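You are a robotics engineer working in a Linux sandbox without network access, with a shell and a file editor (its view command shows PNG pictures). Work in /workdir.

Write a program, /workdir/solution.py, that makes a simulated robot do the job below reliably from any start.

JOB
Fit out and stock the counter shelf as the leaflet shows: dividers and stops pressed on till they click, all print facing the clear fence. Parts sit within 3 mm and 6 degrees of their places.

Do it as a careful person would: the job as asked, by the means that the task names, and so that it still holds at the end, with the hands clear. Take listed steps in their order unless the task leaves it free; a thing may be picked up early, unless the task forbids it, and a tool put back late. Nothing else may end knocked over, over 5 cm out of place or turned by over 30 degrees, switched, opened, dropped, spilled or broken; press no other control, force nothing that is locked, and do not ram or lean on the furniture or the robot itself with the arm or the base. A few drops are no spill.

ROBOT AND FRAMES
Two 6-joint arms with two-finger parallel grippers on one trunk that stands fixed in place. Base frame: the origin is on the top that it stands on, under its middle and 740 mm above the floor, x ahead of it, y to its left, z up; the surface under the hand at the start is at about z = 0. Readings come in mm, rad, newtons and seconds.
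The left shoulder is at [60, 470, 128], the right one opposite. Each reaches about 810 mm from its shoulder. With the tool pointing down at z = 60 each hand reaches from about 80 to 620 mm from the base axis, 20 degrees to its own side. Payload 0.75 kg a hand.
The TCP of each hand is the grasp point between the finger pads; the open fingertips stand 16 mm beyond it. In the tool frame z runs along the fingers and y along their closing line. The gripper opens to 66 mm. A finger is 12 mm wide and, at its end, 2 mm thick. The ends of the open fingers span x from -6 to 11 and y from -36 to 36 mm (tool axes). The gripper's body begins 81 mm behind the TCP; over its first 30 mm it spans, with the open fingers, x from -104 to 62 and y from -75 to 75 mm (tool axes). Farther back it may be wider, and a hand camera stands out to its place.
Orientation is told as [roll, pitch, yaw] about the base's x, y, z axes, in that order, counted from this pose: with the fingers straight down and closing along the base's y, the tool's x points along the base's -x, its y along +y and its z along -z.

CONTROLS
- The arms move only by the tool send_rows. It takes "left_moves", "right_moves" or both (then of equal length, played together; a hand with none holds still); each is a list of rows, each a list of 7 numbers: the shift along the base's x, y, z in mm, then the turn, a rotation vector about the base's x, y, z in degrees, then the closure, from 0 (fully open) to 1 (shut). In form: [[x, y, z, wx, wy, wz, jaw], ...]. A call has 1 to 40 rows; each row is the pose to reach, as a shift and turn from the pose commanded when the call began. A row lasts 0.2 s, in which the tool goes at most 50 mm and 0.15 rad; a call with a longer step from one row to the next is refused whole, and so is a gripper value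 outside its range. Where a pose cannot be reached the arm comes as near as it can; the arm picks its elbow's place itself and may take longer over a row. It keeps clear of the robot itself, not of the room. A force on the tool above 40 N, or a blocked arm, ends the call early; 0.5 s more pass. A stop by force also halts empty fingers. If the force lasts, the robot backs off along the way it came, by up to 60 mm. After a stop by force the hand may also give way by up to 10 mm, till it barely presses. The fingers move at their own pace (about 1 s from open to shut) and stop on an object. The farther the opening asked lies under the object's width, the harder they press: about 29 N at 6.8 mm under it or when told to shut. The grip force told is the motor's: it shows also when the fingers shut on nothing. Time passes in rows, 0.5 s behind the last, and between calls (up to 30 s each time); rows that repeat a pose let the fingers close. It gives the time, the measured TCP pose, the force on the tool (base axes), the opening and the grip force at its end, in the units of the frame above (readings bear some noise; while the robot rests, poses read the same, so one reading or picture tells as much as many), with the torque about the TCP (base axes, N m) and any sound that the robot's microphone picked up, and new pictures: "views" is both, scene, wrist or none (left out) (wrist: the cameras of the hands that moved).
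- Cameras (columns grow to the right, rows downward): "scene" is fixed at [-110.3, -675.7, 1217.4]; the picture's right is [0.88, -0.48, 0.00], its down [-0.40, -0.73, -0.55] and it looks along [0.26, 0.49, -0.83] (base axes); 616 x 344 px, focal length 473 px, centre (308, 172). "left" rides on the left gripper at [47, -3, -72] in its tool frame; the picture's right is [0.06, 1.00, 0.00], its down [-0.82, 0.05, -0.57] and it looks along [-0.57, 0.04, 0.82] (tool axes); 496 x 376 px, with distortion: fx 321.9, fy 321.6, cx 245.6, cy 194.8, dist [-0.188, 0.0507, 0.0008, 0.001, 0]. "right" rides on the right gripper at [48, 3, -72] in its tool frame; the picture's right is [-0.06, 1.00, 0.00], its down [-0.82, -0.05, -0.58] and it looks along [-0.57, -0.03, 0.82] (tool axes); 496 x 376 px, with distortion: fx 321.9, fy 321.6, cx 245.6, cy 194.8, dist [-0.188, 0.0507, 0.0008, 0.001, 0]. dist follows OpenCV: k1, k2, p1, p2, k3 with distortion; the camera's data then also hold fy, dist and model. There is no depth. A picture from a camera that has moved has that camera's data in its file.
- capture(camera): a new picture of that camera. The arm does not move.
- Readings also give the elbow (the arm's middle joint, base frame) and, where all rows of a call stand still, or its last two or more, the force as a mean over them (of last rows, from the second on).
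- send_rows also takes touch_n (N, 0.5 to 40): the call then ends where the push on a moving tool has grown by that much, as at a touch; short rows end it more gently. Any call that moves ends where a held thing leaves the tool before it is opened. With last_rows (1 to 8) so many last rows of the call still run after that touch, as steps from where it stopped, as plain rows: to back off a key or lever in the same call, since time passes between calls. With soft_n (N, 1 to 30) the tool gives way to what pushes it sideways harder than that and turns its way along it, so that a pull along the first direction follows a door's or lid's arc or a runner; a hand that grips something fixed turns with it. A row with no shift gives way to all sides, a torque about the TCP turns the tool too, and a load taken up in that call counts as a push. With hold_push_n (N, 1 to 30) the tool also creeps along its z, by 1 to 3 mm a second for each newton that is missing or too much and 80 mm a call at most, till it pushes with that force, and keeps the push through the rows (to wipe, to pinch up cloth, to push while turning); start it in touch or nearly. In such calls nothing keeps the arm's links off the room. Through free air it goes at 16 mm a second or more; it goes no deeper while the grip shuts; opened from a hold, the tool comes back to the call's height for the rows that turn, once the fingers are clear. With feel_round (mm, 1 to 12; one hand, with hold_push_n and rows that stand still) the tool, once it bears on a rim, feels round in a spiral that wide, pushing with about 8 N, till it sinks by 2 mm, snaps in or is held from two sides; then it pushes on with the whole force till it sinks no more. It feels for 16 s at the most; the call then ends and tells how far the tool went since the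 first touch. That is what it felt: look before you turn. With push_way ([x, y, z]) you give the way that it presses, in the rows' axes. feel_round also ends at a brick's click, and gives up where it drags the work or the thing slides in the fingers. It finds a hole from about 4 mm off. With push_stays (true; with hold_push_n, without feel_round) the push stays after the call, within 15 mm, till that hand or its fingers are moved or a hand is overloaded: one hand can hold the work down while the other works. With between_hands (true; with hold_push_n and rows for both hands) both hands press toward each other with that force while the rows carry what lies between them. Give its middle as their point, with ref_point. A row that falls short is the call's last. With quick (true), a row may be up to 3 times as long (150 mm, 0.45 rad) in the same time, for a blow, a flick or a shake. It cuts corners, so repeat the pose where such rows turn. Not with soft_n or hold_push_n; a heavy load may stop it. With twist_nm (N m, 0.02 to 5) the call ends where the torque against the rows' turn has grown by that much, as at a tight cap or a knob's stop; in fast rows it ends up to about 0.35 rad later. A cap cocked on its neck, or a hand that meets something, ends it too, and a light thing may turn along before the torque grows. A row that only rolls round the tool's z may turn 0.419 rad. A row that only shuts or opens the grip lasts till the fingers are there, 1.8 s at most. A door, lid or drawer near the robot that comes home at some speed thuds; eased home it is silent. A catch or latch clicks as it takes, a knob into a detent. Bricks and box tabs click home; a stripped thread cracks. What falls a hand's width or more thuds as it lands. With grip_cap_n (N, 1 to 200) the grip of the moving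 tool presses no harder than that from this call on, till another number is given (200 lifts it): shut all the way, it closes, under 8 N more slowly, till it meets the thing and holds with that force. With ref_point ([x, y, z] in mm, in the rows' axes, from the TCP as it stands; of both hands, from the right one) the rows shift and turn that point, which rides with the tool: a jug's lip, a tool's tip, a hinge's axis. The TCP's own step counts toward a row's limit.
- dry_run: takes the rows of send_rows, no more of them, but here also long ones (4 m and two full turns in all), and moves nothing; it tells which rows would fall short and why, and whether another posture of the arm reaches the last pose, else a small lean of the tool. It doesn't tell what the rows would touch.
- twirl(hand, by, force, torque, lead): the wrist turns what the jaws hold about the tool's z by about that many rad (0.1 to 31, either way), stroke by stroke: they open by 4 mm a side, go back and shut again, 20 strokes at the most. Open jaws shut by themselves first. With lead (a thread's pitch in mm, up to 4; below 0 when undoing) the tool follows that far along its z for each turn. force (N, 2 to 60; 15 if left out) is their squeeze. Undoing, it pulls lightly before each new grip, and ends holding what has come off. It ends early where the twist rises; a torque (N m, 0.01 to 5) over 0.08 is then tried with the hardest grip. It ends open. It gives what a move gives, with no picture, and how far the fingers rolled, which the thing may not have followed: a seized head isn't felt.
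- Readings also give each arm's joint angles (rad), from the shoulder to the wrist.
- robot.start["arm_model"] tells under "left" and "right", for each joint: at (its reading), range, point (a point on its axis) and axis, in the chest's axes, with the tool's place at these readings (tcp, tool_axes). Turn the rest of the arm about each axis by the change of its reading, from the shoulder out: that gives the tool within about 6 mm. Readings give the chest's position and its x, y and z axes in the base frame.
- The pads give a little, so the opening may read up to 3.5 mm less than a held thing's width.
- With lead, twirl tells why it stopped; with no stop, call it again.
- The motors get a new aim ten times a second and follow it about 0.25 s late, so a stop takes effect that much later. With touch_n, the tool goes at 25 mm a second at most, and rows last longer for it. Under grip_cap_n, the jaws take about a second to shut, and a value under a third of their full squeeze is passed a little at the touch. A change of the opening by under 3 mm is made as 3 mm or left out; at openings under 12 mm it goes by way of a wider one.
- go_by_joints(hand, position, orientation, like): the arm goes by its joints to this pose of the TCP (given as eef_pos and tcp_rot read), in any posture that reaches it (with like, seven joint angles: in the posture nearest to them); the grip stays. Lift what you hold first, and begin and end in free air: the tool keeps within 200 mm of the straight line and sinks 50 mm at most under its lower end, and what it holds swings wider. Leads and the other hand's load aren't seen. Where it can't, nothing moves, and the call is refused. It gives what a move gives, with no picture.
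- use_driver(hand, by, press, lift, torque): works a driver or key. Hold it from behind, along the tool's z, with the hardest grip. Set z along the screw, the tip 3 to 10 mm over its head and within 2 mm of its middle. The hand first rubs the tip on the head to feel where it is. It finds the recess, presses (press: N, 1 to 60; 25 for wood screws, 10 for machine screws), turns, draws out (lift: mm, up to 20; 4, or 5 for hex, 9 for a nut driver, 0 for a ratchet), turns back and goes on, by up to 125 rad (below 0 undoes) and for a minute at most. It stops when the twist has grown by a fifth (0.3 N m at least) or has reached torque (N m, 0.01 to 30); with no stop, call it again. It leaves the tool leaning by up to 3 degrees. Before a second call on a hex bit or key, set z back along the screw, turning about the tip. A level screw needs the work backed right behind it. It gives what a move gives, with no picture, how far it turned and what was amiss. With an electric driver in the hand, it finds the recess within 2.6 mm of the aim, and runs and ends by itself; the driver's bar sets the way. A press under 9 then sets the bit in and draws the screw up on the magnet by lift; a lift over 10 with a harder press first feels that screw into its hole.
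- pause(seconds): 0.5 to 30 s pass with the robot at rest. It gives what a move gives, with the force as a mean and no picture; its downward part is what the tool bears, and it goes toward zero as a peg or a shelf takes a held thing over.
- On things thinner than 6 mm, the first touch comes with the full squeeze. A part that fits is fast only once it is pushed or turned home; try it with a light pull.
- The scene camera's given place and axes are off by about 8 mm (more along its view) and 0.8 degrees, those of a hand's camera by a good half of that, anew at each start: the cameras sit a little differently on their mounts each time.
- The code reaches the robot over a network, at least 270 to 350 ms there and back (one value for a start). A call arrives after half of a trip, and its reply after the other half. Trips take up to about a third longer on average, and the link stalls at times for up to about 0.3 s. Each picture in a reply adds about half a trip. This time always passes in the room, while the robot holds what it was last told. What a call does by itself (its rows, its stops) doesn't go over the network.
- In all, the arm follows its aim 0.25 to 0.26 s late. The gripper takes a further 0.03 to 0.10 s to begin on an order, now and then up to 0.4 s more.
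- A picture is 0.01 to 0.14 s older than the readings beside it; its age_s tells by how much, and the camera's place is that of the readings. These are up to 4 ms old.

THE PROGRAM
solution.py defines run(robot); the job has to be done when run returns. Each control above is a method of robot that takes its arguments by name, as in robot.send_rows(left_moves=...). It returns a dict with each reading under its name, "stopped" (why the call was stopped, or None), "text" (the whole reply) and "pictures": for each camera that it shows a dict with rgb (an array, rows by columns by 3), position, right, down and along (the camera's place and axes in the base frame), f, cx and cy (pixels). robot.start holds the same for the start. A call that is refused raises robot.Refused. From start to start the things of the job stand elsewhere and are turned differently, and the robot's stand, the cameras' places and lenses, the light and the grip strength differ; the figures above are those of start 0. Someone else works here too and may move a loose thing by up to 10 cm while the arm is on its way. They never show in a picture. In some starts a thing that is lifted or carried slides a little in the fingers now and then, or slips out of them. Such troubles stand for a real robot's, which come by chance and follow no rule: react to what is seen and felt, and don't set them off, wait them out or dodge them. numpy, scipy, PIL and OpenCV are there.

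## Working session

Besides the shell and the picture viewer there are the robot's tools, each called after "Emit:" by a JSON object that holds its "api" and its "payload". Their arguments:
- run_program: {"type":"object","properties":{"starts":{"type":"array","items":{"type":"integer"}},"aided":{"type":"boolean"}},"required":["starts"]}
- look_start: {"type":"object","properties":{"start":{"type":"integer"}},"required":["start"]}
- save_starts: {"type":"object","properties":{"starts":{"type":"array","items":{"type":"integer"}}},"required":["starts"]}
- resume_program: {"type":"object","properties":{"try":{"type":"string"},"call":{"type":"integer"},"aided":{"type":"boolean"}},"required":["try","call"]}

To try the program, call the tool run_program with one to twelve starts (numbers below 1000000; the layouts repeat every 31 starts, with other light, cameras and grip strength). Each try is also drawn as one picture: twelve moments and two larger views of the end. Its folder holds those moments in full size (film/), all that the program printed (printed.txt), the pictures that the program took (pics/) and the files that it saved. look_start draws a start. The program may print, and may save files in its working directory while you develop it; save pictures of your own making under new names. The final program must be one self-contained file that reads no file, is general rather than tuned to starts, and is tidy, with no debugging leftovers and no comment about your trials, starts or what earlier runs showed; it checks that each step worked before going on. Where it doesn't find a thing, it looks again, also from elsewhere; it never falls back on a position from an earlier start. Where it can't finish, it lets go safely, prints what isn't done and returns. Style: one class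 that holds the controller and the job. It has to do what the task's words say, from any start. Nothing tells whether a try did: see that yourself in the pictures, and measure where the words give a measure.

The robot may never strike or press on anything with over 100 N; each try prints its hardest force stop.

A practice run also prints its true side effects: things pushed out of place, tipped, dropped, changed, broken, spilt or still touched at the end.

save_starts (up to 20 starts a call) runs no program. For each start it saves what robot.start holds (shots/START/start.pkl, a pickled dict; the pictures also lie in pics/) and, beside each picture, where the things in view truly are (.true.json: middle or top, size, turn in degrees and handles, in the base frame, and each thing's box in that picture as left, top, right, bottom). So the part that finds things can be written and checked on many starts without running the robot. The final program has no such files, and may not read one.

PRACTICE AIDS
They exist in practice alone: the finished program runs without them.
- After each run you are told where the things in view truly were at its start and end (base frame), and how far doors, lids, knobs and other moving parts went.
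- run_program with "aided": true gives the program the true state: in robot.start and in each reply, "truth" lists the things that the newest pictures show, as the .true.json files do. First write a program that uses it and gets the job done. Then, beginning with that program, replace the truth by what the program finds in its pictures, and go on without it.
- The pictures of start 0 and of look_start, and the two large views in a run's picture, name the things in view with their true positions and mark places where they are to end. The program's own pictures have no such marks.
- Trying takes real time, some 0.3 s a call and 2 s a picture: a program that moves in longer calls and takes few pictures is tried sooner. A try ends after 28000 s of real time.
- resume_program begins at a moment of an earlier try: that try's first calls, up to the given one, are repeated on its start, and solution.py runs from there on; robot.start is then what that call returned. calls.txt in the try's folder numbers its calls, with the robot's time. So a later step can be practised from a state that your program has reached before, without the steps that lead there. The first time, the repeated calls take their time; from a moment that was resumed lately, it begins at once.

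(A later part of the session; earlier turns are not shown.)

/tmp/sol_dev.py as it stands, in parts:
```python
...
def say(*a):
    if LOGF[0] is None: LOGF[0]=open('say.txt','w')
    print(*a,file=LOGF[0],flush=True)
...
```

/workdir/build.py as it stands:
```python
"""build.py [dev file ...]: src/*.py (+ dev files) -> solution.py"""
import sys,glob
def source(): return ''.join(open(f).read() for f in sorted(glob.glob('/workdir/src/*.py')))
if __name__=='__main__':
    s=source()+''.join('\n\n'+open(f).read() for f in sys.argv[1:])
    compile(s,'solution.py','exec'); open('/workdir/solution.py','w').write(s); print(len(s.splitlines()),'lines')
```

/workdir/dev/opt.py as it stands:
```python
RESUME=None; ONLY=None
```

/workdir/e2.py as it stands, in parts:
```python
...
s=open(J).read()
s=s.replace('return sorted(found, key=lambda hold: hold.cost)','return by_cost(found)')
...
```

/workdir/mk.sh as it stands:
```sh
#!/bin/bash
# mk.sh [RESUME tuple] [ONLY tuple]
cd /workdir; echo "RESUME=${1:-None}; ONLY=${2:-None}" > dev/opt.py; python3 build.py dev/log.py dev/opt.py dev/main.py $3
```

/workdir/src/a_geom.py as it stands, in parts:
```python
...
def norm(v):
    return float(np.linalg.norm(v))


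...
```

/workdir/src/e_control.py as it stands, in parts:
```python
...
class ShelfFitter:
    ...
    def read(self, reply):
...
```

Emit:
{"api": "run_program", "payload": {"starts": [169,170,171,172,173,174,176,177,178,179,180,181]}}

```text
start 169: the program ran to its end; ended at 1485 s after 844 calls; force stops 0; side effects: none; picture: runs/059_start169/film.png
truly, at the start (base frame, mm): counter shelf middle [234.0, 12.0, 19.0], turned 36.0 degrees; front fence middle [442.0, -234.0, 25.0], turned -94.0 degrees; header board middle [490.0, -238.0, 76.0], turned -94.0 degrees; dish bar pack middle [210.0, -410.0, 34.0], turned 20.0 degrees; freshener pack middle [632.0, -182.0, 45.0], turned -23.0 degrees; rose soap pack middle [273.0, -224.0, 38.0], turned 15.0 degrees; lane divider middle [301.0, 208.0, 28.0], turned -91.0 degrees; lane divider middle [307.0, 254.0, 28.0], turned -83.0 degrees; lane divider middle [296.0, 306.0, 28.0], turned -93.0 degrees; lane divider middle [356.0, 371.0, 28.0], turned -64.0 degrees; back stop middle [404.0, 275.0, 6.0], turned -180.0 degrees; back stop middle [484.0, 347.0, 6.0], turned -29.0 degrees; back stop middle [439.0, 116.0, 6.0], turned -16.0 degrees; panel holder middle [466.0, -236.0, 13.0], turned -94.0 degrees; counter shelf leaflet middle [652.0, 183.0, 133.0], turned -92.0 degrees; figure three tile middle [395.0, 493.0, 35.0], turned -90.0 degrees
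truly, at the end (base frame, mm): counter shelf middle [234.0, 12.0, 19.0], turned 36.0 degrees; front fence middle [272.0, -39.0, 35.0], turned -144.0 degrees; header board middle [195.0, 65.0, 86.0], turned 36.0 degrees; dish bar pack middle [190.0, -61.0, 52.0], turned 36.0 degrees; freshener pack middle [261.0, -9.0, 63.0], turned 36.0 degrees; rose soap pack middle [324.0, 37.0, 56.0], turned 36.0 degrees; lane divider middle [126.0, -66.0, 46.0], turned -144.0 degrees; lane divider middle [341.0, 90.0, 46.0], turned -144.0 degrees; lane divider middle [270.0, 38.0, 46.0], turned 36.0 degrees; lane divider middle [214.0, -2.0, 46.0], turned -144.0 degrees; back stop middle [305.0, 65.0, 39.0], turned 36.0 degrees; back stop middle [242.0, 18.0, 39.0], turned 36.0 degrees; figure four tile middle [325.0, 517.0, 35.0], turned -90.0 degrees; figure five tile middle [325.0, 565.0, 35.0], turned -90.0 degrees; figure one tile middle [395.0, 541.0, 35.0], turned -90.0 degrees; figure three tile middle [395.0, 493.0, 35.0], turned -90.0 degrees
Trouble: the right hand has not got through.
Trouble: the right hand has not got through.
Trouble: the blue is not where it was.
The shelf is fitted out and stocked.

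start 170: the program ran to its end; ended at 1355 s after 839 calls; force stops 0; side effects: none; picture: runs/059_start170/film.png
truly, at the start (base frame, mm): counter shelf middle [343.0, 28.0, 19.0], turned 3.0 degrees; front fence middle [404.0, -231.0, 25.0], turned -94.0 degrees; header board middle [452.0, -235.0, 76.0], turned -94.0 degrees; dish bar pack middle [311.0, -227.0, 34.0], turned 104.0 degrees; freshener pack middle [161.0, -172.0, 45.0], turned -17.0 degrees; rose soap pack middle [153.0, -354.0, 38.0], turned -62.0 degrees; lane divider middle [148.0, 140.0, 28.0], turned -86.0 degrees; lane divider middle [227.0, 199.0, 28.0], turned -87.0 degrees; lane divider middle [308.0, 144.0, 28.0], turned -90.0 degrees; lane divider middle [174.0, 271.0, 28.0], turned -84.0 degrees; back stop middle [99.0, -37.0, 6.0], turned -30.0 degrees; back stop middle [431.0, 255.0, 6.0], turned 104.0 degrees; back stop middle [311.0, 298.0, 6.0], turned 83.0 degrees; figure three tile middle [345.0, 443.0, 35.0], turned -90.0 degrees; panel holder middle [428.0, -233.0, 13.0], turned -94.0 degrees; figure one tile middle [345.0, 491.0, 35.0], turned -90.0 degrees
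truly, at the end (base frame, mm): counter shelf middle [343.0, 28.0, 19.0], turned 3.0 degrees; front fence middle [346.0, -36.0, 35.0], turned -177.0 degrees; header board middle [339.0, 94.0, 86.0], turned 3.0 degrees; dish bar pack middle [266.0, -10.0, 52.0], turned 3.0 degrees; freshener pack middle [354.0, -5.0, 63.0], turned 4.0 degrees; rose soap pack middle [434.0, 1.0, 56.0], turned 3.0 degrees; lane divider middle [319.0, 27.0, 46.0], turned 3.0 degrees; lane divider middle [387.0, 31.0, 46.0], turned 3.0 degrees; lane divider middle [476.0, 36.0, 46.0], turned 3.0 degrees; lane divider middle [210.0, 20.0, 46.0], turned -177.0 degrees; back stop middle [264.0, 24.0, 39.0], turned 3.0 degrees; back stop middle [431.0, 34.0, 39.0], turned 3.0 degrees; back stop middle [353.0, 29.0, 39.0], turned 3.0 degrees; figure nine tile middle [345.0, 539.0, 35.0], turned -90.0 degrees; figure five tile middle [275.0, 515.0, 35.0], turned -90.0 degrees; rupee tile middle [275.0, 563.0, 35.0], turned -90.0 degrees
The shelf is fitted out and stocked.

start 171: the program ran to its end; ended at 1437 s after 788 calls; force stops 0; side effects: none; picture: runs/059_start171/film.png
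truly, at the start (base frame, mm): counter shelf middle [262.0, 4.0, 19.0], turned -136.0 degrees; front fence middle [456.0, -190.0, 25.0], turned -90.0 degrees; header board middle [504.0, -190.0, 76.0], turned -90.0 degrees; dish bar pack middle [394.0, -331.0, 34.0], turned -78.0 degrees; freshener pack middle [302.0, -240.0, 45.0], turned 14.0 degrees; rose soap pack middle [271.0, -337.0, 38.0], turned 104.0 degrees; lane divider middle [253.0, 194.0, 28.0], turned -95.0 degrees; lane divider middle [208.0, 256.0, 28.0], turned -87.0 degrees; lane divider middle [308.0, 301.0, 28.0], turned -84.0 degrees; lane divider middle [214.0, 360.0, 28.0], turned -81.0 degrees; back stop middle [465.0, 120.0, 6.0], turned 39.0 degrees; back stop middle [495.0, 39.0, 6.0], turned -122.0 degrees; back stop middle [399.0, 221.0, 6.0], turned -120.0 degrees; panel holder middle [480.0, -190.0, 13.0], turned -90.0 degrees; counter shelf leaflet middle [650.0, 185.0, 133.0], turned -91.0 degrees; figure three tile middle [395.0, 493.0, 35.0], turned -90.0 degrees
truly, at the end (base frame, mm): counter shelf middle [262.0, 4.0, 19.0], turned -136.0 degrees; front fence middle [218.0, 50.0, 35.0], turned 44.0 degrees; header board middle [308.0, -43.0, 86.0], turned -136.0 degrees; dish bar pack middle [296.0, 83.0, 52.0], turned -137.0 degrees; freshener pack middle [233.0, 21.0, 63.0], turned -136.0 degrees; rose soap pack middle [174.0, -33.0, 56.0], turned -137.0 degrees; lane divider middle [358.0, 96.0, 46.0], turned 44.0 degrees; lane divider middle [230.0, -26.0, 46.0], turned -136.0 degrees; lane divider middle [166.0, -88.0, 46.0], turned 44.0 degrees; lane divider middle [280.0, 21.0, 46.0], turned -136.0 degrees; back stop middle [198.0, -58.0, 39.0], turned -137.0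 degrees; back stop middle [255.0, -3.0, 39.0], turned -136.0 degrees; back stop middle [319.0, 58.0, 39.0], turned -137.0 degrees; figure four tile middle [325.0, 517.0, 35.0], turned -90.0 degrees; figure five tile middle [325.0, 565.0, 35.0], turned -90.0 degrees; figure one tile middle [395.0, 541.0, 35.0], turned -90.0 degrees
Trouble: the green is not where it was.
The shelf is fitted out and stocked.

start 172: the program ran to its end; ended at 1369 s after 757 calls; force stops 0; side effects: none; picture: runs/059_start172/film.png
truly, at the start (base frame, mm): counter shelf middle [245.0, -87.0, 19.0], turned -131.0 degrees; front fence middle [434.0, -301.0, 25.0], turned -90.0 degrees; header board middle [482.0, -301.0, 76.0], turned -90.0 degrees; dish bar pack middle [343.0, -297.0, 34.0], turned 170.0 degrees; freshener pack middle [493.0, -32.0, 45.0], turned 143.0 degrees; rose soap pack middle [353.0, -459.0, 38.0], turned -22.0 degrees; lane divider middle [286.0, 110.0, 28.0], turned -89.0 degrees; lane divider middle [252.0, 156.0, 28.0], turned -84.0 degrees; lane divider middle [252.0, 193.0, 28.0], turned -89.0 degrees; lane divider middle [329.0, 281.0, 28.0], turned -58.0 degrees; back stop middle [506.0, 45.0, 6.0], turned 15.0 degrees; back stop middle [501.0, 112.0, 6.0], turned 168.0 degrees; back stop middle [482.0, 186.0, 6.0], turned 78.0 degrees; figure three tile middle [395.0, 393.0, 35.0], turned -90.0 degrees; figure four tile middle [325.0, 417.0, 35.0], turned -90.0 degrees; figure one tile middle [395.0, 441.0, 35.0], turned -90.0 degrees
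truly, at the end (base frame, mm): counter shelf middle [245.0, -87.0, 19.0], turned -130.0 degrees; front fence middle [197.0, -45.0, 35.0], turned -130.0 degrees; header board middle [295.0, -129.0, 86.0], turned -131.0 degrees; dish bar pack middle [271.0, -6.0, 52.0], turned -131.0 degrees; freshener pack middle [214.0, -73.0, 63.0], turned -131.0 degrees; rose soap pack middle [164.0, -135.0, 56.0], turned -129.0 degrees; lane divider middle [159.0, -188.0, 46.0], turned -130.0 degrees; lane divider middle [331.0, 14.0, 46.0], turned -131.0 degrees; lane divider middle [261.0, -69.0, 46.0], turned -131.0 degrees; lane divider middle [216.0, -121.0, 46.0], turned -130.0 degrees; back stop middle [188.0, -155.0, 39.0], turned -131.0 degrees; rupee tile middle [325.0, 513.0, 35.0], turned -90.0 degrees; figure five tile middle [325.0, 465.0, 35.0], turned -90.0 degrees; figure seven tile middle [395.0, 537.0, 35.0], turned -90.0 degrees; figure nine tile middle [395.0, 489.0, 35.0], turned -90.0 degrees; figure four tile middle [325.0, 417.0, 35.0], turned -90.0 degrees
The shelf is fitted out and stocked.

start 173: the program ran to its end; ended at 1346 s after 749 calls; force stops 0; side effects: none; picture: runs/059_start173/film.png
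truly, at the start (base frame, mm): counter shelf middle [260.0, 0.0, 19.0], turned -90.0 degrees; front fence middle [398.0, -190.0, 25.0], turned -97.0 degrees; header board middle [445.0, -196.0, 76.0], turned -97.0 degrees; dish bar pack middle [284.0, -221.0, 34.0], turned -170.0 degrees; freshener pack middle [140.0, -222.0, 45.0], turned 179.0 degrees; rose soap pack middle [215.0, -302.0, 38.0], turned -92.0 degrees; lane divider middle [134.0, 204.0, 28.0], turned -83.0 degrees; lane divider middle [204.0, 250.0, 28.0], turned -83.0 degrees; lane divider middle [307.0, 305.0, 28.0], turned -95.0 degrees; lane divider middle [162.0, 336.0, 28.0], turned -79.0 degrees; back stop middle [309.0, 247.0, 6.0], turned -144.0 degrees; back stop middle [232.0, 192.0, 6.0], turned 86.0 degrees; back stop middle [287.0, 365.0, 6.0], turned -57.0 degrees; figure three tile middle [345.0, 493.0, 35.0], turned -90.0 degrees; figure four tile middle [275.0, 517.0, 35.0], turned -90.0 degrees; figure one tile middle [345.0, 541.0, 35.0], turned -90.0 degrees
truly, at the end (base frame, mm): counter shelf middle [260.0, 0.0, 19.0], turned -90.0 degrees; front fence middle [196.0, 0.0, 35.0], turned -90.0 degrees; header board middle [326.0, 0.0, 86.0], turned -90.0 degrees; dish bar pack middle [229.0, 78.0, 52.0], turned -89.0 degrees; freshener pack middle [226.0, -10.0, 63.0], turned -90.0 degrees; rose soap pack middle [227.0, -88.0, 56.0], turned -90.0 degrees; lane divider middle [260.0, -44.0, 46.0], turned -90.0 degrees; lane divider middle [260.0, -133.0, 46.0], turned 90.0 degrees; lane divider middle [260.0, 133.0, 46.0], turned 90.0 degrees; lane divider middle [260.0, 24.0, 46.0], turned -90.0 degrees; back stop middle [261.0, -10.0, 39.0], turned -89.0 degrees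; figure three tile middle [345.0, 493.0, 35.0], turned -90.0 degrees; figure one tile middle [345.0, 541.0, 35.0], turned -90.0 degrees; figure four tile middle [275.0, 517.0, 35.0], turned -90.0 degrees; figure nine tile middle [345.0, 589.0, 35.0], turned -90.0 degrees; figure five tile middle [275.0, 565.0, 35.0], turned -90.0 degrees
The shelf is fitted out and stocked.

start 174: the program ran to its end; ended at 1346 s after 748 calls; force stops 0; side effects: none; picture: runs/059_start174/film.png
truly, at the start (base frame, mm): counter shelf middle [265.0, -8.0, 19.0], turned -15.0 degrees; front fence middle [469.0, -135.0, 25.0], turned -91.0 degrees; header board middle [517.0, -136.0, 76.0], turned -91.0 degrees; dish bar pack middle [270.0, -230.0, 34.0], turned 116.0 degrees; freshener pack middle [173.0, -174.0, 45.0], turned 174.0 degrees; rose soap pack middle [260.0, -353.0, 38.0], turned 86.0 degrees; lane divider middle [306.0, 186.0, 28.0], turned -73.0 degrees; lane divider middle [300.0, 247.0, 28.0], turned -75.0 degrees; lane divider middle [288.0, 306.0, 28.0], turned -93.0 degrees; lane divider middle [168.0, 339.0, 28.0], turned -121.0 degrees; back stop middle [176.0, 162.0, 6.0], turned -42.0 degrees; back stop middle [483.0, 83.0, 6.0], turned -137.0 degrees; back stop middle [484.0, 409.0, 6.0], turned 51.0 degrees; panel holder middle [493.0, -136.0, 13.0], turned -91.0 degrees; figure three tile middle [395.0, 493.0, 35.0], turned -90.0 degrees; figure four tile middle [325.0, 517.0, 35.0], turned -90.0 degrees
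truly, at the end (base frame, mm): counter shelf middle [265.0, -8.0, 19.0], turned -15.0 degrees; front fence middle [248.0, -70.0, 35.0], turned -15.0 degrees; header board middle [283.0, 55.0, 86.0], turned -15.0 degrees; dish bar pack middle [180.0, -19.0, 52.0], turned -15.0 degrees; freshener pack middle [266.0, -41.0, 63.0], turned -16.0 degrees; rose soap pack middle [342.0, -63.0, 56.0], turned -16.0 degrees; lane divider middle [393.0, -43.0, 46.0], turned 165.0 degrees; lane divider middle [137.0, 28.0, 46.0], turned -15.0 degrees; lane divider middle [242.0, -1.0, 46.0], turned 165.0 degrees; lane divider middle [308.0, -20.0, 46.0], turned 165.0 degrees; back stop middle [189.0, 14.0, 39.0], turned -15.0 degrees; back stop middle [275.0, -10.0, 39.0], turned -15.0 degrees; back stop middle [351.0, -31.0, 39.0], turned -15.0 degrees; figure four tile middle [325.0, 517.0, 35.0], turned -90.0 degrees; figure five tile middle [325.0, 565.0, 35.0], turned -90.0 degrees; figure three tile middle [395.0, 493.0, 35.0], turned -90.0 degrees
The shelf is fitted out and stocked.

start 176: the program ran to its end; ended at 1391 s after 832 calls; force stops 0; side effects: none; picture: runs/059_start176/film.png
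truly, at the start (base frame, mm): counter shelf middle [262.0, 30.0, 19.0], turned -157.0 degrees; front fence middle [459.0, -170.0, 25.0], turned -90.0 degrees; header board middle [507.0, -170.0, 76.0], turned -90.0 degrees; dish bar pack middle [208.0, -247.0, 34.0], turned 117.0 degrees; freshener pack middle [341.0, -155.0, 45.0], turned 82.0 degrees; rose soap pack middle [299.0, -363.0, 38.0], turned 62.0 degrees; lane divider middle [333.0, 194.0, 28.0], turned -100.0 degrees; lane divider middle [277.0, 248.0, 28.0], turned -92.0 degrees; lane divider middle [303.0, 296.0, 28.0], turned -86.0 degrees; lane divider middle [302.0, 376.0, 28.0], turned -110.0 degrees; back stop middle [401.0, 371.0, 6.0], turned -86.0 degrees; back stop middle [492.0, 142.0, 6.0], turned 81.0 degrees; back stop middle [141.0, 208.0, 6.0], turned 43.0 degrees; figure three tile middle [395.0, 493.0, 35.0], turned -90.0 degrees; figure four tile middle [325.0, 517.0, 35.0], turned -90.0 degrees; panel holder middle [483.0, -170.0, 13.0], turned -90.0 degrees
truly, at the end (base frame, mm): counter shelf middle [262.0, 30.0, 19.0], turned -157.0 degrees; front fence middle [237.0, 89.0, 35.0], turned 23.0 degrees; header board middle [288.0, -31.0, 86.0], turned -157.0 degrees; dish bar pack middle [321.0, 89.0, 52.0], turned -157.0 degrees; freshener pack middle [241.0, 55.0, 63.0], turned -157.0 degrees; rose soap pack middle [168.0, 25.0, 56.0], turned -158.0 degrees; lane divider middle [139.0, -21.0, 46.0], turned 23.0 degrees; lane divider middle [385.0, 81.0, 46.0], turned 23.0 degrees; lane divider middle [284.0, 39.0, 46.0], turned -157.0 degrees; lane divider middle [221.0, 13.0, 46.0], turned -157.0 degrees; back stop middle [181.0, -5.0, 39.0], turned 23.0 degrees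; back stop middle [335.0, 60.0, 39.0], turned 23.0 degrees; back stop middle [253.0, 25.0, 39.0], turned -157.0 degrees; figure four tile middle [325.0, 517.0, 35.0], turned -90.0 degrees; figure five tile middle [325.0, 565.0, 35.0], turned -90.0 degrees; figure one tile middle [395.0, 541.0, 35.0], turned -90.0 degrees
The shelf is fitted out and stocked.

start 177: the program ran to its end; ended at 1398 s after 784 calls; force stops 0; side effects: none; picture: runs/059_start177/film.png
truly, at the start (base frame, mm): counter shelf middle [200.0, -92.0, 19.0], turned -93.0 degrees; front fence middle [446.0, -268.0, 25.0], turned -86.0 degrees; header board middle [494.0, -265.0, 76.0], turned -86.0 degrees; dish bar pack middle [352.0, -240.0, 34.0], turned 27.0 degrees; freshener pack middle [217.0, -413.0, 45.0], turned -177.0 degrees; rose soap pack middle [605.0, -302.0, 38.0], turned 127.0 degrees; lane divider middle [299.0, 94.0, 28.0], turned -100.0 degrees; lane divider middle [415.0, 172.0, 28.0], turned -125.0 degrees; lane divider middle [263.0, 147.0, 28.0], turned -87.0 degrees; lane divider middle [247.0, 277.0, 28.0], turned -62.0 degrees; back stop middle [482.0, 249.0, 6.0], turned 65.0 degrees; back stop middle [394.0, -64.0, 6.0], turned -137.0 degrees; back stop middle [492.0, 31.0, 6.0], turned 176.0 degrees; figure three tile middle [395.0, 393.0, 35.0], turned -90.0 degrees; panel holder middle [470.0, -266.0, 13.0], turned -86.0 degrees; figure four tile middle [325.0, 417.0, 35.0], turned -90.0 degrees
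truly, at the end (base frame, mm): counter shelf middle [200.0, -92.0, 19.0], turned -93.0 degrees; front fence middle [136.0, -90.0, 35.0], turned -93.0 degrees; header board middle [266.0, -95.0, 86.0], turned -93.0 degrees; dish bar pack middle [171.0, -12.0, 52.0], turned -92.0 degrees; freshener pack middle [167.0, -100.0, 63.0], turned -93.0 degrees; rose soap pack middle [163.0, -180.0, 56.0], turned -92.0 degrees; lane divider middle [198.0, -136.0, 46.0], turned 87.0 degrees; lane divider middle [206.0, 41.0, 46.0], turned 87.0 degrees; lane divider middle [201.0, -68.0, 46.0], turned -92.0 degrees; lane divider middle [194.0, -225.0, 46.0], turned -93.0 degrees; back stop middle [204.0, -13.0, 39.0], turned 88.0 degrees; figure four tile middle [325.0, 417.0, 35.0], turned -90.0 degrees; figure three tile middle [395.0, 393.0, 35.0], turned -90.0 degrees; figure holder middle [360.0, 465.0, 8.0], turned -90.0 degrees; top bar middle [485.0, 505.0, 13.0], turned -90.0 degrees; panel holder middle [469.0, -266.0, 13.0], turned -86.0 degrees
The shelf is fitted out and stocked.

start 178: the program ran to its end; ended at 1472 s after 780 calls; force stops 0; side effects: none; picture: runs/059_start178/film.png
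truly, at the start (base frame, mm): counter shelf middle [229.0, 72.0, 19.0], turned -89.0 degrees; front fence middle [387.0, -144.0, 25.0], turned -90.0 degrees; header board middle [435.0, -143.0, 76.0], turned -90.0 degrees; dish bar pack middle [262.0, -145.0, 34.0], turned -48.0 degrees; freshener pack middle [47.0, -201.0, 45.0], turned -157.0 degrees; rose soap pack middle [250.0, -297.0, 38.0], turned 142.0 degrees; lane divider middle [188.0, 263.0, 28.0], turned -92.0 degrees; lane divider middle [334.0, 266.0, 28.0], turned -108.0 degrees; lane divider middle [311.0, 335.0, 28.0], turned -70.0 degrees; lane divider middle [245.0, 430.0, 28.0], turned -83.0 degrees; back stop middle [428.0, 42.0, 6.0], turned -11.0 degrees; back stop middle [363.0, 157.0, 6.0], turned 89.0 degrees; back stop middle [435.0, 254.0, 6.0], turned -120.0 degrees; figure three tile middle [345.0, 543.0, 35.0], turned -90.0 degrees; figure four tile middle [275.0, 567.0, 35.0], turned -90.0 degrees; figure one tile middle [345.0, 591.0, 35.0], turned -90.0 degrees
truly, at the end (base frame, mm): counter shelf middle [229.0, 72.0, 19.0], turned -89.0 degrees; front fence middle [165.0, 72.0, 35.0], turned -89.0 degrees; header board middle [295.0, 73.0, 86.0], turned -89.0 degrees; dish bar pack middle [195.0, 150.0, 52.0], turned -89.0 degrees; freshener pack middle [197.0, 62.0, 63.0], turned -89.0 degrees; rose soap pack middle [197.0, -17.0, 56.0], turned -90.0 degrees; lane divider middle [231.0, -61.0, 46.0], turned -89.0 degrees; lane divider middle [227.0, 205.0, 46.0], turned 91.0 degrees; lane divider middle [229.0, 96.0, 46.0], turned -89.0 degrees; lane divider middle [230.0, 28.0, 46.0], turned -89.0 degrees; back stop middle [230.0, 62.0, 39.0], turned -88.0 degrees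; back stop middle [229.0, 151.0, 39.0], turned 91.0 degrees; back stop middle [231.0, -17.0, 39.0], turned -90.0 degrees; figure three tile middle [345.0, 543.0, 35.0], turned -90.0 degrees; figure one tile middle [345.0, 591.0, 35.0], turned -90.0 degrees; figure four tile middle [275.0, 567.0, 35.0], turned -90.0 degrees
Trouble: the blue was not lifted.
The shelf is fitted out and stocked.

start 179: the program ran to its end; ended at 1487 s after 751 calls; force stops 0; side effects: none; picture: runs/059_start179/film.png
truly, at the start (base frame, mm): counter shelf middle [260.0, -50.0, 19.0], turned -90.0 degrees; front fence middle [407.0, -268.0, 25.0], turned -81.0 degrees; header board middle [454.0, -261.0, 76.0], turned -81.0 degrees; dish bar pack middle [21.0, -132.0, 34.0], turned -118.0 degrees; freshener pack middle [331.0, -354.0, 45.0], turned 87.0 degrees; rose soap pack middle [258.0, -442.0, 38.0], turned -3.0 degrees; lane divider middle [151.0, 143.0, 28.0], turned -106.0 degrees; lane divider middle [207.0, 204.0, 28.0], turned -92.0 degrees; lane divider middle [309.0, 247.0, 28.0], turned -91.0 degrees; lane divider middle [299.0, 169.0, 28.0], turned -95.0 degrees; back stop middle [445.0, -46.0, 6.0], turned 136.0 degrees; back stop middle [414.0, 258.0, 6.0], turned -1.0 degrees; back stop middle [399.0, 85.0, 6.0], turned 17.0 degrees; panel holder middle [431.0, -265.0, 13.0], turned -81.0 degrees; counter shelf leaflet middle [618.0, 42.0, 133.0], turned -90.0 degrees; figure three tile middle [345.0, 443.0, 35.0], turned -90.0 degrees
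truly, at the end (base frame, mm): counter shelf middle [260.0, -50.0, 19.0], turned -90.0 degrees; front fence middle [196.0, -50.0, 35.0], turned -90.0 degrees; header board middle [326.0, -49.0, 86.0], turned -90.0 degrees; dish bar pack middle [228.0, 28.0, 52.0], turned -90.0 degrees; freshener pack middle [228.0, -60.0, 63.0], turned -90.0 degrees; rose soap pack middle [227.0, -139.0, 56.0], turned -90.0 degrees; lane divider middle [260.0, -26.0, 46.0], turned 90.0 degrees; lane divider middle [260.0, 83.0, 46.0], turned 90.0 degrees; lane divider middle [260.0, -183.0, 46.0], turned 90.0 degrees; lane divider middle [260.0, -94.0, 46.0], turned 90.0 degrees; back stop middle [261.0, -60.0, 39.0], turned -90.0 degrees; figure one tile middle [345.0, 491.0, 35.0], turned -90.0 degrees; figure three tile middle [345.0, 443.0, 35.0], turned -90.0 degrees; figure four tile middle [275.0, 467.0, 35.0], turned -90.0 degrees; figure holder middle [310.0, 515.0, 8.0], turned -90.0 degrees; top bar middle [435.0, 555.0, 13.0], turned -90.0 degrees
Trouble: the green is not where it was.
The shelf is fitted out and stocked.

start 180: the program ran to its end; ended at 1320 s after 748 calls; force stops 0; side effects: none; picture: runs/059_start180/film.png
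truly, at the start (base frame, mm): counter shelf middle [310.0, -100.0, 19.0], turned -90.0 degrees; front fence middle [475.0, -333.0, 25.0], turned -92.0 degrees; header board middle [523.0, -334.0, 76.0], turned -92.0 degrees; dish bar pack middle [115.0, -185.0, 34.0], turned 62.0 degrees; freshener pack middle [167.0, -320.0, 45.0], turned 151.0 degrees; rose soap pack middle [336.0, -375.0, 38.0], turned 39.0 degrees; lane divider middle [386.0, 79.0, 28.0], turned -93.0 degrees; lane divider middle [183.0, 158.0, 28.0], turned -90.0 degrees; lane divider middle [351.0, 140.0, 28.0], turned -82.0 degrees; lane divider middle [224.0, 224.0, 28.0], turned -83.0 degrees; back stop middle [164.0, 286.0, 6.0], turned -92.0 degrees; back stop middle [142.0, -86.0, 6.0], turned -81.0 degrees; back stop middle [333.0, 315.0, 6.0], turned 13.0 degrees; figure three tile middle [395.0, 393.0, 35.0], turned -90.0 degrees; figure four tile middle [325.0, 417.0, 35.0], turned -90.0 degrees; figure one tile middle [395.0, 441.0, 35.0], turned -90.0 degrees
truly, at the end (base frame, mm): counter shelf middle [310.0, -100.0, 19.0], turned -90.0 degrees; front fence middle [246.0, -100.0, 35.0], turned -90.0 degrees; header board middle [376.0, -99.0, 86.0], turned -90.0 degrees; dish bar pack middle [277.0, -21.0, 52.0], turned -90.0 degrees; freshener pack middle [277.0, -110.0, 63.0], turned -90.0 degrees; rose soap pack middle [277.0, -189.0, 56.0], turned -90.0 degrees; lane divider middle [310.0, -144.0, 46.0], turned 90.0 degrees; lane divider middle [310.0, 33.0, 46.0], turned -90.0 degrees; lane divider middle [310.0, -233.0, 46.0], turned -90.0 degrees; lane divider middle [310.0, -76.0, 46.0], turned -90.0 degrees; back stop middle [311.0, -21.0, 39.0], turned -90.0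 degrees; rupee tile middle [325.0, 513.0, 35.0], turned -90.0 degrees; figure five tile middle [325.0, 465.0, 35.0], turned -90.0 degrees; figure seven tile middle [395.0, 537.0, 35.0], turned -90.0 degrees; figure nine tile middle [395.0, 489.0, 35.0], turned -90.0 degrees; figure one tile middle [395.0, 441.0, 35.0], turned -90.0 degrees
The shelf is fitted out and stocked.

start 181: the program ran to its end; ended at 1521 s after 870 calls; force stops 0; side effects: none; picture: runs/059_start181/film.png
truly, at the start (base frame, mm): counter shelf middle [213.0, -37.0, 19.0], turned -69.0 degrees; front fence middle [417.0, -248.0, 25.0], turned -94.0 degrees; header board middle [465.0, -251.0, 76.0], turned -94.0 degrees; dish bar pack middle [285.0, -290.0, 34.0], turned -120.0 degrees; freshener pack middle [213.0, -451.0, 45.0], turned -105.0 degrees; rose soap pack middle [137.0, -267.0, 38.0], turned 174.0 degrees; lane divider middle [218.0, 159.0, 28.0], turned -82.0 degrees; lane divider middle [364.0, 202.0, 28.0], turned -56.0 degrees; lane divider middle [212.0, 211.0, 28.0], turned -89.0 degrees; lane divider middle [363.0, 310.0, 28.0], turned -89.0 degrees; back stop middle [431.0, -56.0, 6.0], turned -74.0 degrees; back stop middle [255.0, 358.0, 6.0], turned -59.0 degrees; back stop middle [412.0, 52.0, 6.0], turned 58.0 degrees; panel holder middle [441.0, -249.0, 13.0], turned -94.0 degrees; counter shelf leaflet middle [603.0, 70.0, 133.0], turned -90.0 degrees; figure three tile middle [345.0, 443.0, 35.0], turned -90.0 degrees
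truly, at the end (base frame, mm): counter shelf middle [213.0, -37.0, 19.0], turned -69.0 degrees; front fence middle [153.0, -61.0, 35.0], turned -69.0 degrees; header board middle [275.0, -13.0, 86.0], turned -69.0 degrees; dish bar pack middle [154.0, 24.0, 52.0], turned -68.0 degrees; freshener pack middle [185.0, -60.0, 63.0], turned -69.0 degrees; rose soap pack middle [216.0, -130.0, 56.0], turned -69.0 degrees; lane divider middle [204.0, -14.0, 46.0], turned -68.0 degrees; lane divider middle [165.0, 87.0, 46.0], turned -68.0 degrees; lane divider middle [261.0, -161.0, 46.0], turned -69.0 degrees; lane divider middle [229.0, -78.0, 46.0], turned -69.0 degrees; back stop middle [185.0, 36.0, 39.0], turned -68.0 degrees; back stop middle [217.0, -46.0, 39.0], turned -68.0 degrees; figure nine tile middle [345.0, 539.0, 35.0], turned -90.0 degrees; figure one tile middle [345.0, 491.0, 35.0], turned -90.0 degrees; figure five tile middle [275.0, 515.0, 35.0], turned -90.0 degrees; rupee tile middle [275.0, 563.0, 35.0], turned -90.0 degrees
Trouble: the red does not sit right.
The shelf is fitted out and stocked.
```

```bash
cd /workdir; cp solution.py final_059.py; ls runs/059_start169 runs/059_start169/film | head -40; cat runs/059_start169/printed.txt; head -3 runs/059_start169/calls.txt | cut -c1-250; grep -il truly -r runs/059_start169 | head
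```

```text
runs/059_start169:
calls.txt
film
film.png
pics
printed.txt
solution.py

runs/059_start169/film:
00_0s.png
01_39s.png
02_94s.png
03_144s.png
04_248s.png
05_345s.png
06_537s.png
07_737s.png
08_915s.png
09_1068s.png
10_1316s.png
11_1485s.png
Trouble: the right hand has not got through.
Trouble: the right hand has not got through.
Trouble: the blue is not where it was.
The shelf is fitted out and stocked.
1 2.9 s send_rows
2 4.5 s send_rows
3 6.4 s send_rows
```

View /workdir/runs/059_start169/film.png

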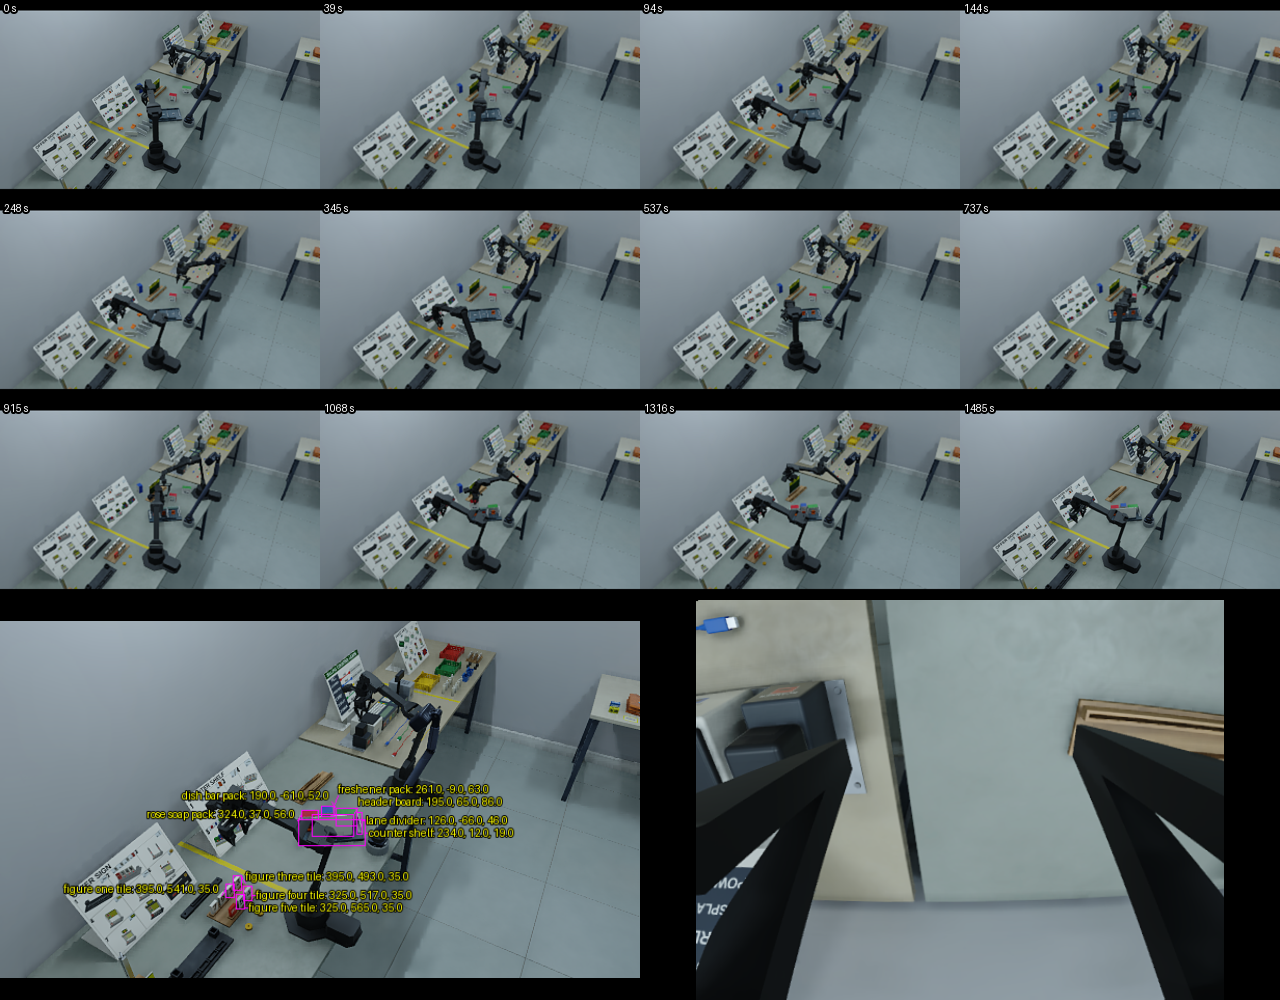

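```bash
cd /workdir && cat > chk.py <<'EOF'
"""stdin lines: start, then x y yaw for shelf, fence, header, green, blue, red"""
import sys,numpy as np
P={'fence':(0,-64.1),'header':(0,66.4),'green':(-78.6,-32.5),'blue':(10,-32.5),'red':(88.7,-32.5)}
for l in sys.stdin:
    v=list(map(float,l.split()))
    if not v: continue
    s,*parts=np.reshape(v[1:],(-1,3)); a=np.radians(s[2]); R=np.array([[np.cos(a),np.sin(a)],[-np.sin(a),np.cos(a)]]); out=[]
    for (k,p),t in zip(P.items(),parts):
        m=180 if k=='fence' else 360; e=np.linalg.norm(R@(t[:2]-s[:2])-p); y=(t[2]-s[2]+m/2)%m-m/2
        out.append(f'{k} {e:.1f}mm {y:.0f}d'+(' !!!' if e>3 or abs(y)>6 else ''))
    print(int(v[0]),' | '.join(out))
EOF
python3 chk.py <<'EOF'
169 234 12 36 272 -39 -144 195 65 36 190 -61 36 261 -9 36 324 37 36
170 343 28 3 346 -36 -177 339 94 3 266 -10 3 354 -5 4 434 1 3
171 262 4 -136 218 50 44 308 -43 -136 296 83 -137 233 21 -136 174 -33 -137
172 245 -87 -130.5 197 -45 -130 295 -129 -131 271 -6 -131 214 -73 -131 164 -135 -129
173 260 0 -90 196 0 -90 326 0 -90 229 78 -89 226 -10 -90 227 -88 -90
174 265 -8 -15 248 -70 -15 283 55 -15 180 -19 -15 266 -41 -16 342 -63 -16
176 262 30 -157 237 89 23 288 -31 -157 321 89 -157 241 55 -157 168 25 -158
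177 200 -92 -93 136 -90 -93 266 -95 -93 171 -12 -92 167 -100 -93 163 -180 -92
178 229 72 -89 165 72 -89 295 73 -89 195 150 -89 197 62 -89 197 -17 -90
179 260 -50 -90 196 -50 -90 326 -49 -90 228 28 -90 228 -60 -90 227 -139 -90
180 310 -100 -90 246 -100 -90 376 -99 -90 277 -21 -90 277 -110 -90 277 -189 -90
181 213 -37 -69 153 -61 -69 275 -13 -69 154 24 -68 185 -60 -69 216 -130 -69
EOF
```

```text
169 fence 0.9mm 0d | header 0.7mm 0d | green 0.7mm 0d | blue 0.6mm 0d | red 1.2mm 0d
170 fence 0.4mm 0d | header 0.6mm 0d | green 1.4mm 0d | blue 1.3mm 1d | red 1.1mm 0d
171 fence 0.5mm 0d | header 0.8mm 0d | green 1.0mm -1d | blue 1.0mm 0d | red 2.0mm -1d
172 fence 0.8mm 0d | header 1.2mm -0d | green 0.4mm -0d | blue 0.5mm -0d | red 2.1mm 2d
173 fence 0.1mm 0d | header 0.4mm 0d | green 1.6mm 1d | blue 1.5mm 0d | red 0.9mm 0d
174 fence 0.4mm 0d | header 1.4mm 0d | green 0.7mm 0d | blue 1.0mm -1d | red 0.7mm -1d
176 fence 0.0mm 0d | header 0.1mm 0d | green 1.8mm 0d | blue 1.4mm 0d | red 0.4mm -1d
177 fence 1.4mm 0d | header 0.6mm 0d | green 0.7mm 1d | blue 0.3mm 0d | red 1.1mm 1d
178 fence 1.1mm 0d | header 0.4mm 0d | green 0.1mm 0d | blue 0.7mm 0d | red 1.1mm -1d
179 fence 0.1mm 0d | header 1.1mm 0d | green 0.8mm 0d | blue 0.5mm 0d | red 0.6mm 0d
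180 fence 0.1mm 0d | header 1.1mm 0d | green 0.6mm 0d | blue 0.5mm 0d | red 0.6mm 0d
181 fence 1.0mm 0d | header 0.2mm 0d | green 0.9mm 1d | blue 2.4mm 0d | red 2.1mm 0d
```

```bash
cd /workdir && cat > q13.py <<'EOF'
import glob,re,collections
c=collections.Counter(); runs=0; seen=set()
for d in sorted(glob.glob('runs/0[345]*_start*')):
    try: L=open(d+'/say.txt').read().splitlines()
    except Exception: continue
    if not any(l.startswith('survey') for l in L[:3]): continue
    if any('DROP' in l for l in L): continue
    if not any(l.startswith('END') for l in L): continue
    runs+=1; kind=None; act=None
    for l in L:
        m=re.match(r'plan\((\w+)\)',l)
        if m: kind=m.group(1)
        m=re.match(r'(pick_up|hand_over|insert|set_down)\(',l)
        if m: act=m.group(1)
        if 'left the tool' in l: c[kind,act,'thud' in l]+=1; (kind in('header','fence','green','red')) and print(d[5:],kind,act,'thud' in l,[x for x in L if x.startswith('END')][0][:40])
print(runs); print(sorted(c.items()))
EOF
python3 q13.py; cat dev/drop.py
```

```text
031_start2 green insert True END {} 1441 180 1939.1
035_start11 red pick_up False END {} 827 170 1558.0
035_start6 red insert True END {} 845 171 1581.5
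035_start8 fence insert False END {'fence': 1, 'green': 1, 'blue': 1, 
041_start14 red pick_up False END {} 835 168 1536.8
044_start22 green pick_up False END {} 864 174 1665.7
046_start94 fence insert True END {} 1086 187 1776.1
046_start94 fence pick_up False END {} 1086 187 1776.1
048_start116 fence pick_up False END {'fence': 1, 'green': 1, 'blue': 1, 
048_start98 fence insert False END {'fence': 1, 'green': 1, 'blue': 1, 
051_start123 fence hand_over False END {} 962 186 1663.6 472 MB
053_start125 red pick_up False END {} 1044 199 1827.2 467 MB
053_start130 fence insert False END {} 949 201 1769.2 465 MB
053_start135 fence pick_up False END {} 718 160 1323.0 463 MB
054_start140 red pick_up False END {} 908 197 1671.8 473 MB
055_start152 fence pick_up False END {} 873 172 1514.5 472 MB
132
# dev only: test harness that opens the fingers in mid-carry, to exercise the recovery
DROPS=dict(stop=0,divider=0,fence=0,green=0,blue=0,red=0,header=0)
_instrument=instrument
def instrument(j,rec,stop_at=None):
    _instrument(j,rec); rng=np.random.default_rng(int(abs(j.hands[0].camera[0,3])*1e4)%9999+SEED); left=dict(DROPS); trv=j.travel
    def travel(hand,goal):
        th=hand.held
        if not th or left[th.kind]<=0 or rng.random()>1.8: return trv(hand,goal)
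        left[th.kind]-=1; real=rec.r.send_rows; key=f'{hand.name}_moves'
        def fake(**kw):
            rows=[list(r) for r in kw[key]]; k=int(rng.integers(min(DROP_FROM,len(rows)-1),max(2,min(len(rows),DROP_TO)))); jaw=float(max(0,1-(hand.opening+14)/66))
            if th.kind in TIPPED:
                ax=j.pose_of(hand)[:3,0]*(1,1,0); ax=ax/norm(ax)*rng.choice([-1,1]); r0=rows[k]; R0=turn(np.radians(r0[3:6]))
                rows=rows[:k+1]+[[*r0[:3],*map(float,np.degrees(turn_vector(turn(R0@ax*np.radians(a))@R0))),1.0] for a in (7,14,21,28,35,35,35,35,35,35,35)]; k+=8
            rows=rows[:k+4]
            for r in rows[k:]: r[6]=jaw
            rows+=[rows[-1][:6]+[1.0]]*3
            r=dict(real(**{**kw,key:rows})); r['stopped']='test drop'; say('   DROP',th.kind,'row',k,'of',len(kw[key]),r.get('heard'),r[f'{hand.name}_opening'],[(t['centre'],t['yaw'],t['tilt']) for t in true_things(r) if KIND.get(t['name'])==th.kind]); return r
        rec.send_rows=lambda **kw:(lambda r:(rec.calls.append(('send_rows',kw,r)),r)[1])(fake(**kw))
        try: return trv(hand,goal)
        finally: del rec.send_rows
    j.travel=travel
TIPPED=('red','blue'); SEED=3; DROP_FROM=2; DROP_TO=5Traceback (most recent call last):
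  File "/workdir/q13.py", line 16, in <module>
    print(runs); print(sorted(c.items()))
                       ~~~~~~^^^^^^^^^^^
TypeError: '<' not supported between instances of 'NoneType' and 'str'
```

```bash
cd /workdir && sed -i 's/print(sorted(c.items()))/print(sorted(c.items(),key=str))/' q13.py && python3 q13.py | tail -2; grep -l "header" runs/0[345]*/say.txt | xargs grep -h "TROUBLE the header" | sed 's/^ *//' | sort | uniq -c
```

```text
132
[(('blue', 'insert', False), 1), (('blue', 'pick_up', False), 1), (('blue', 'set_down', True), 1), (('divider', 'hand_over', True), 3), (('divider', 'insert', False), 2), (('divider', 'insert', True), 1), (('divider', 'pick_up', False), 2), (('divider', 'set_down', False), 1), (('fence', 'hand_over', False), 1), (('fence', 'insert', False), 3), (('fence', 'insert', True), 1), (('fence', 'pick_up', False), 4), (('green', 'insert', True), 1), (('green', 'pick_up', False), 1), (('red', 'insert', True), 1), (('red', 'pick_up', False), 4), (('stop', 'insert', False), 3), (('stop', 'pick_up', False), 2), (('stop', None, False), 1)]
     19 TROUBLE the header does not go home
      2 TROUBLE the header does not sit right
```

```bash
cd /workdir && ./mk.sh None None
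```

```text
2562 lines
```

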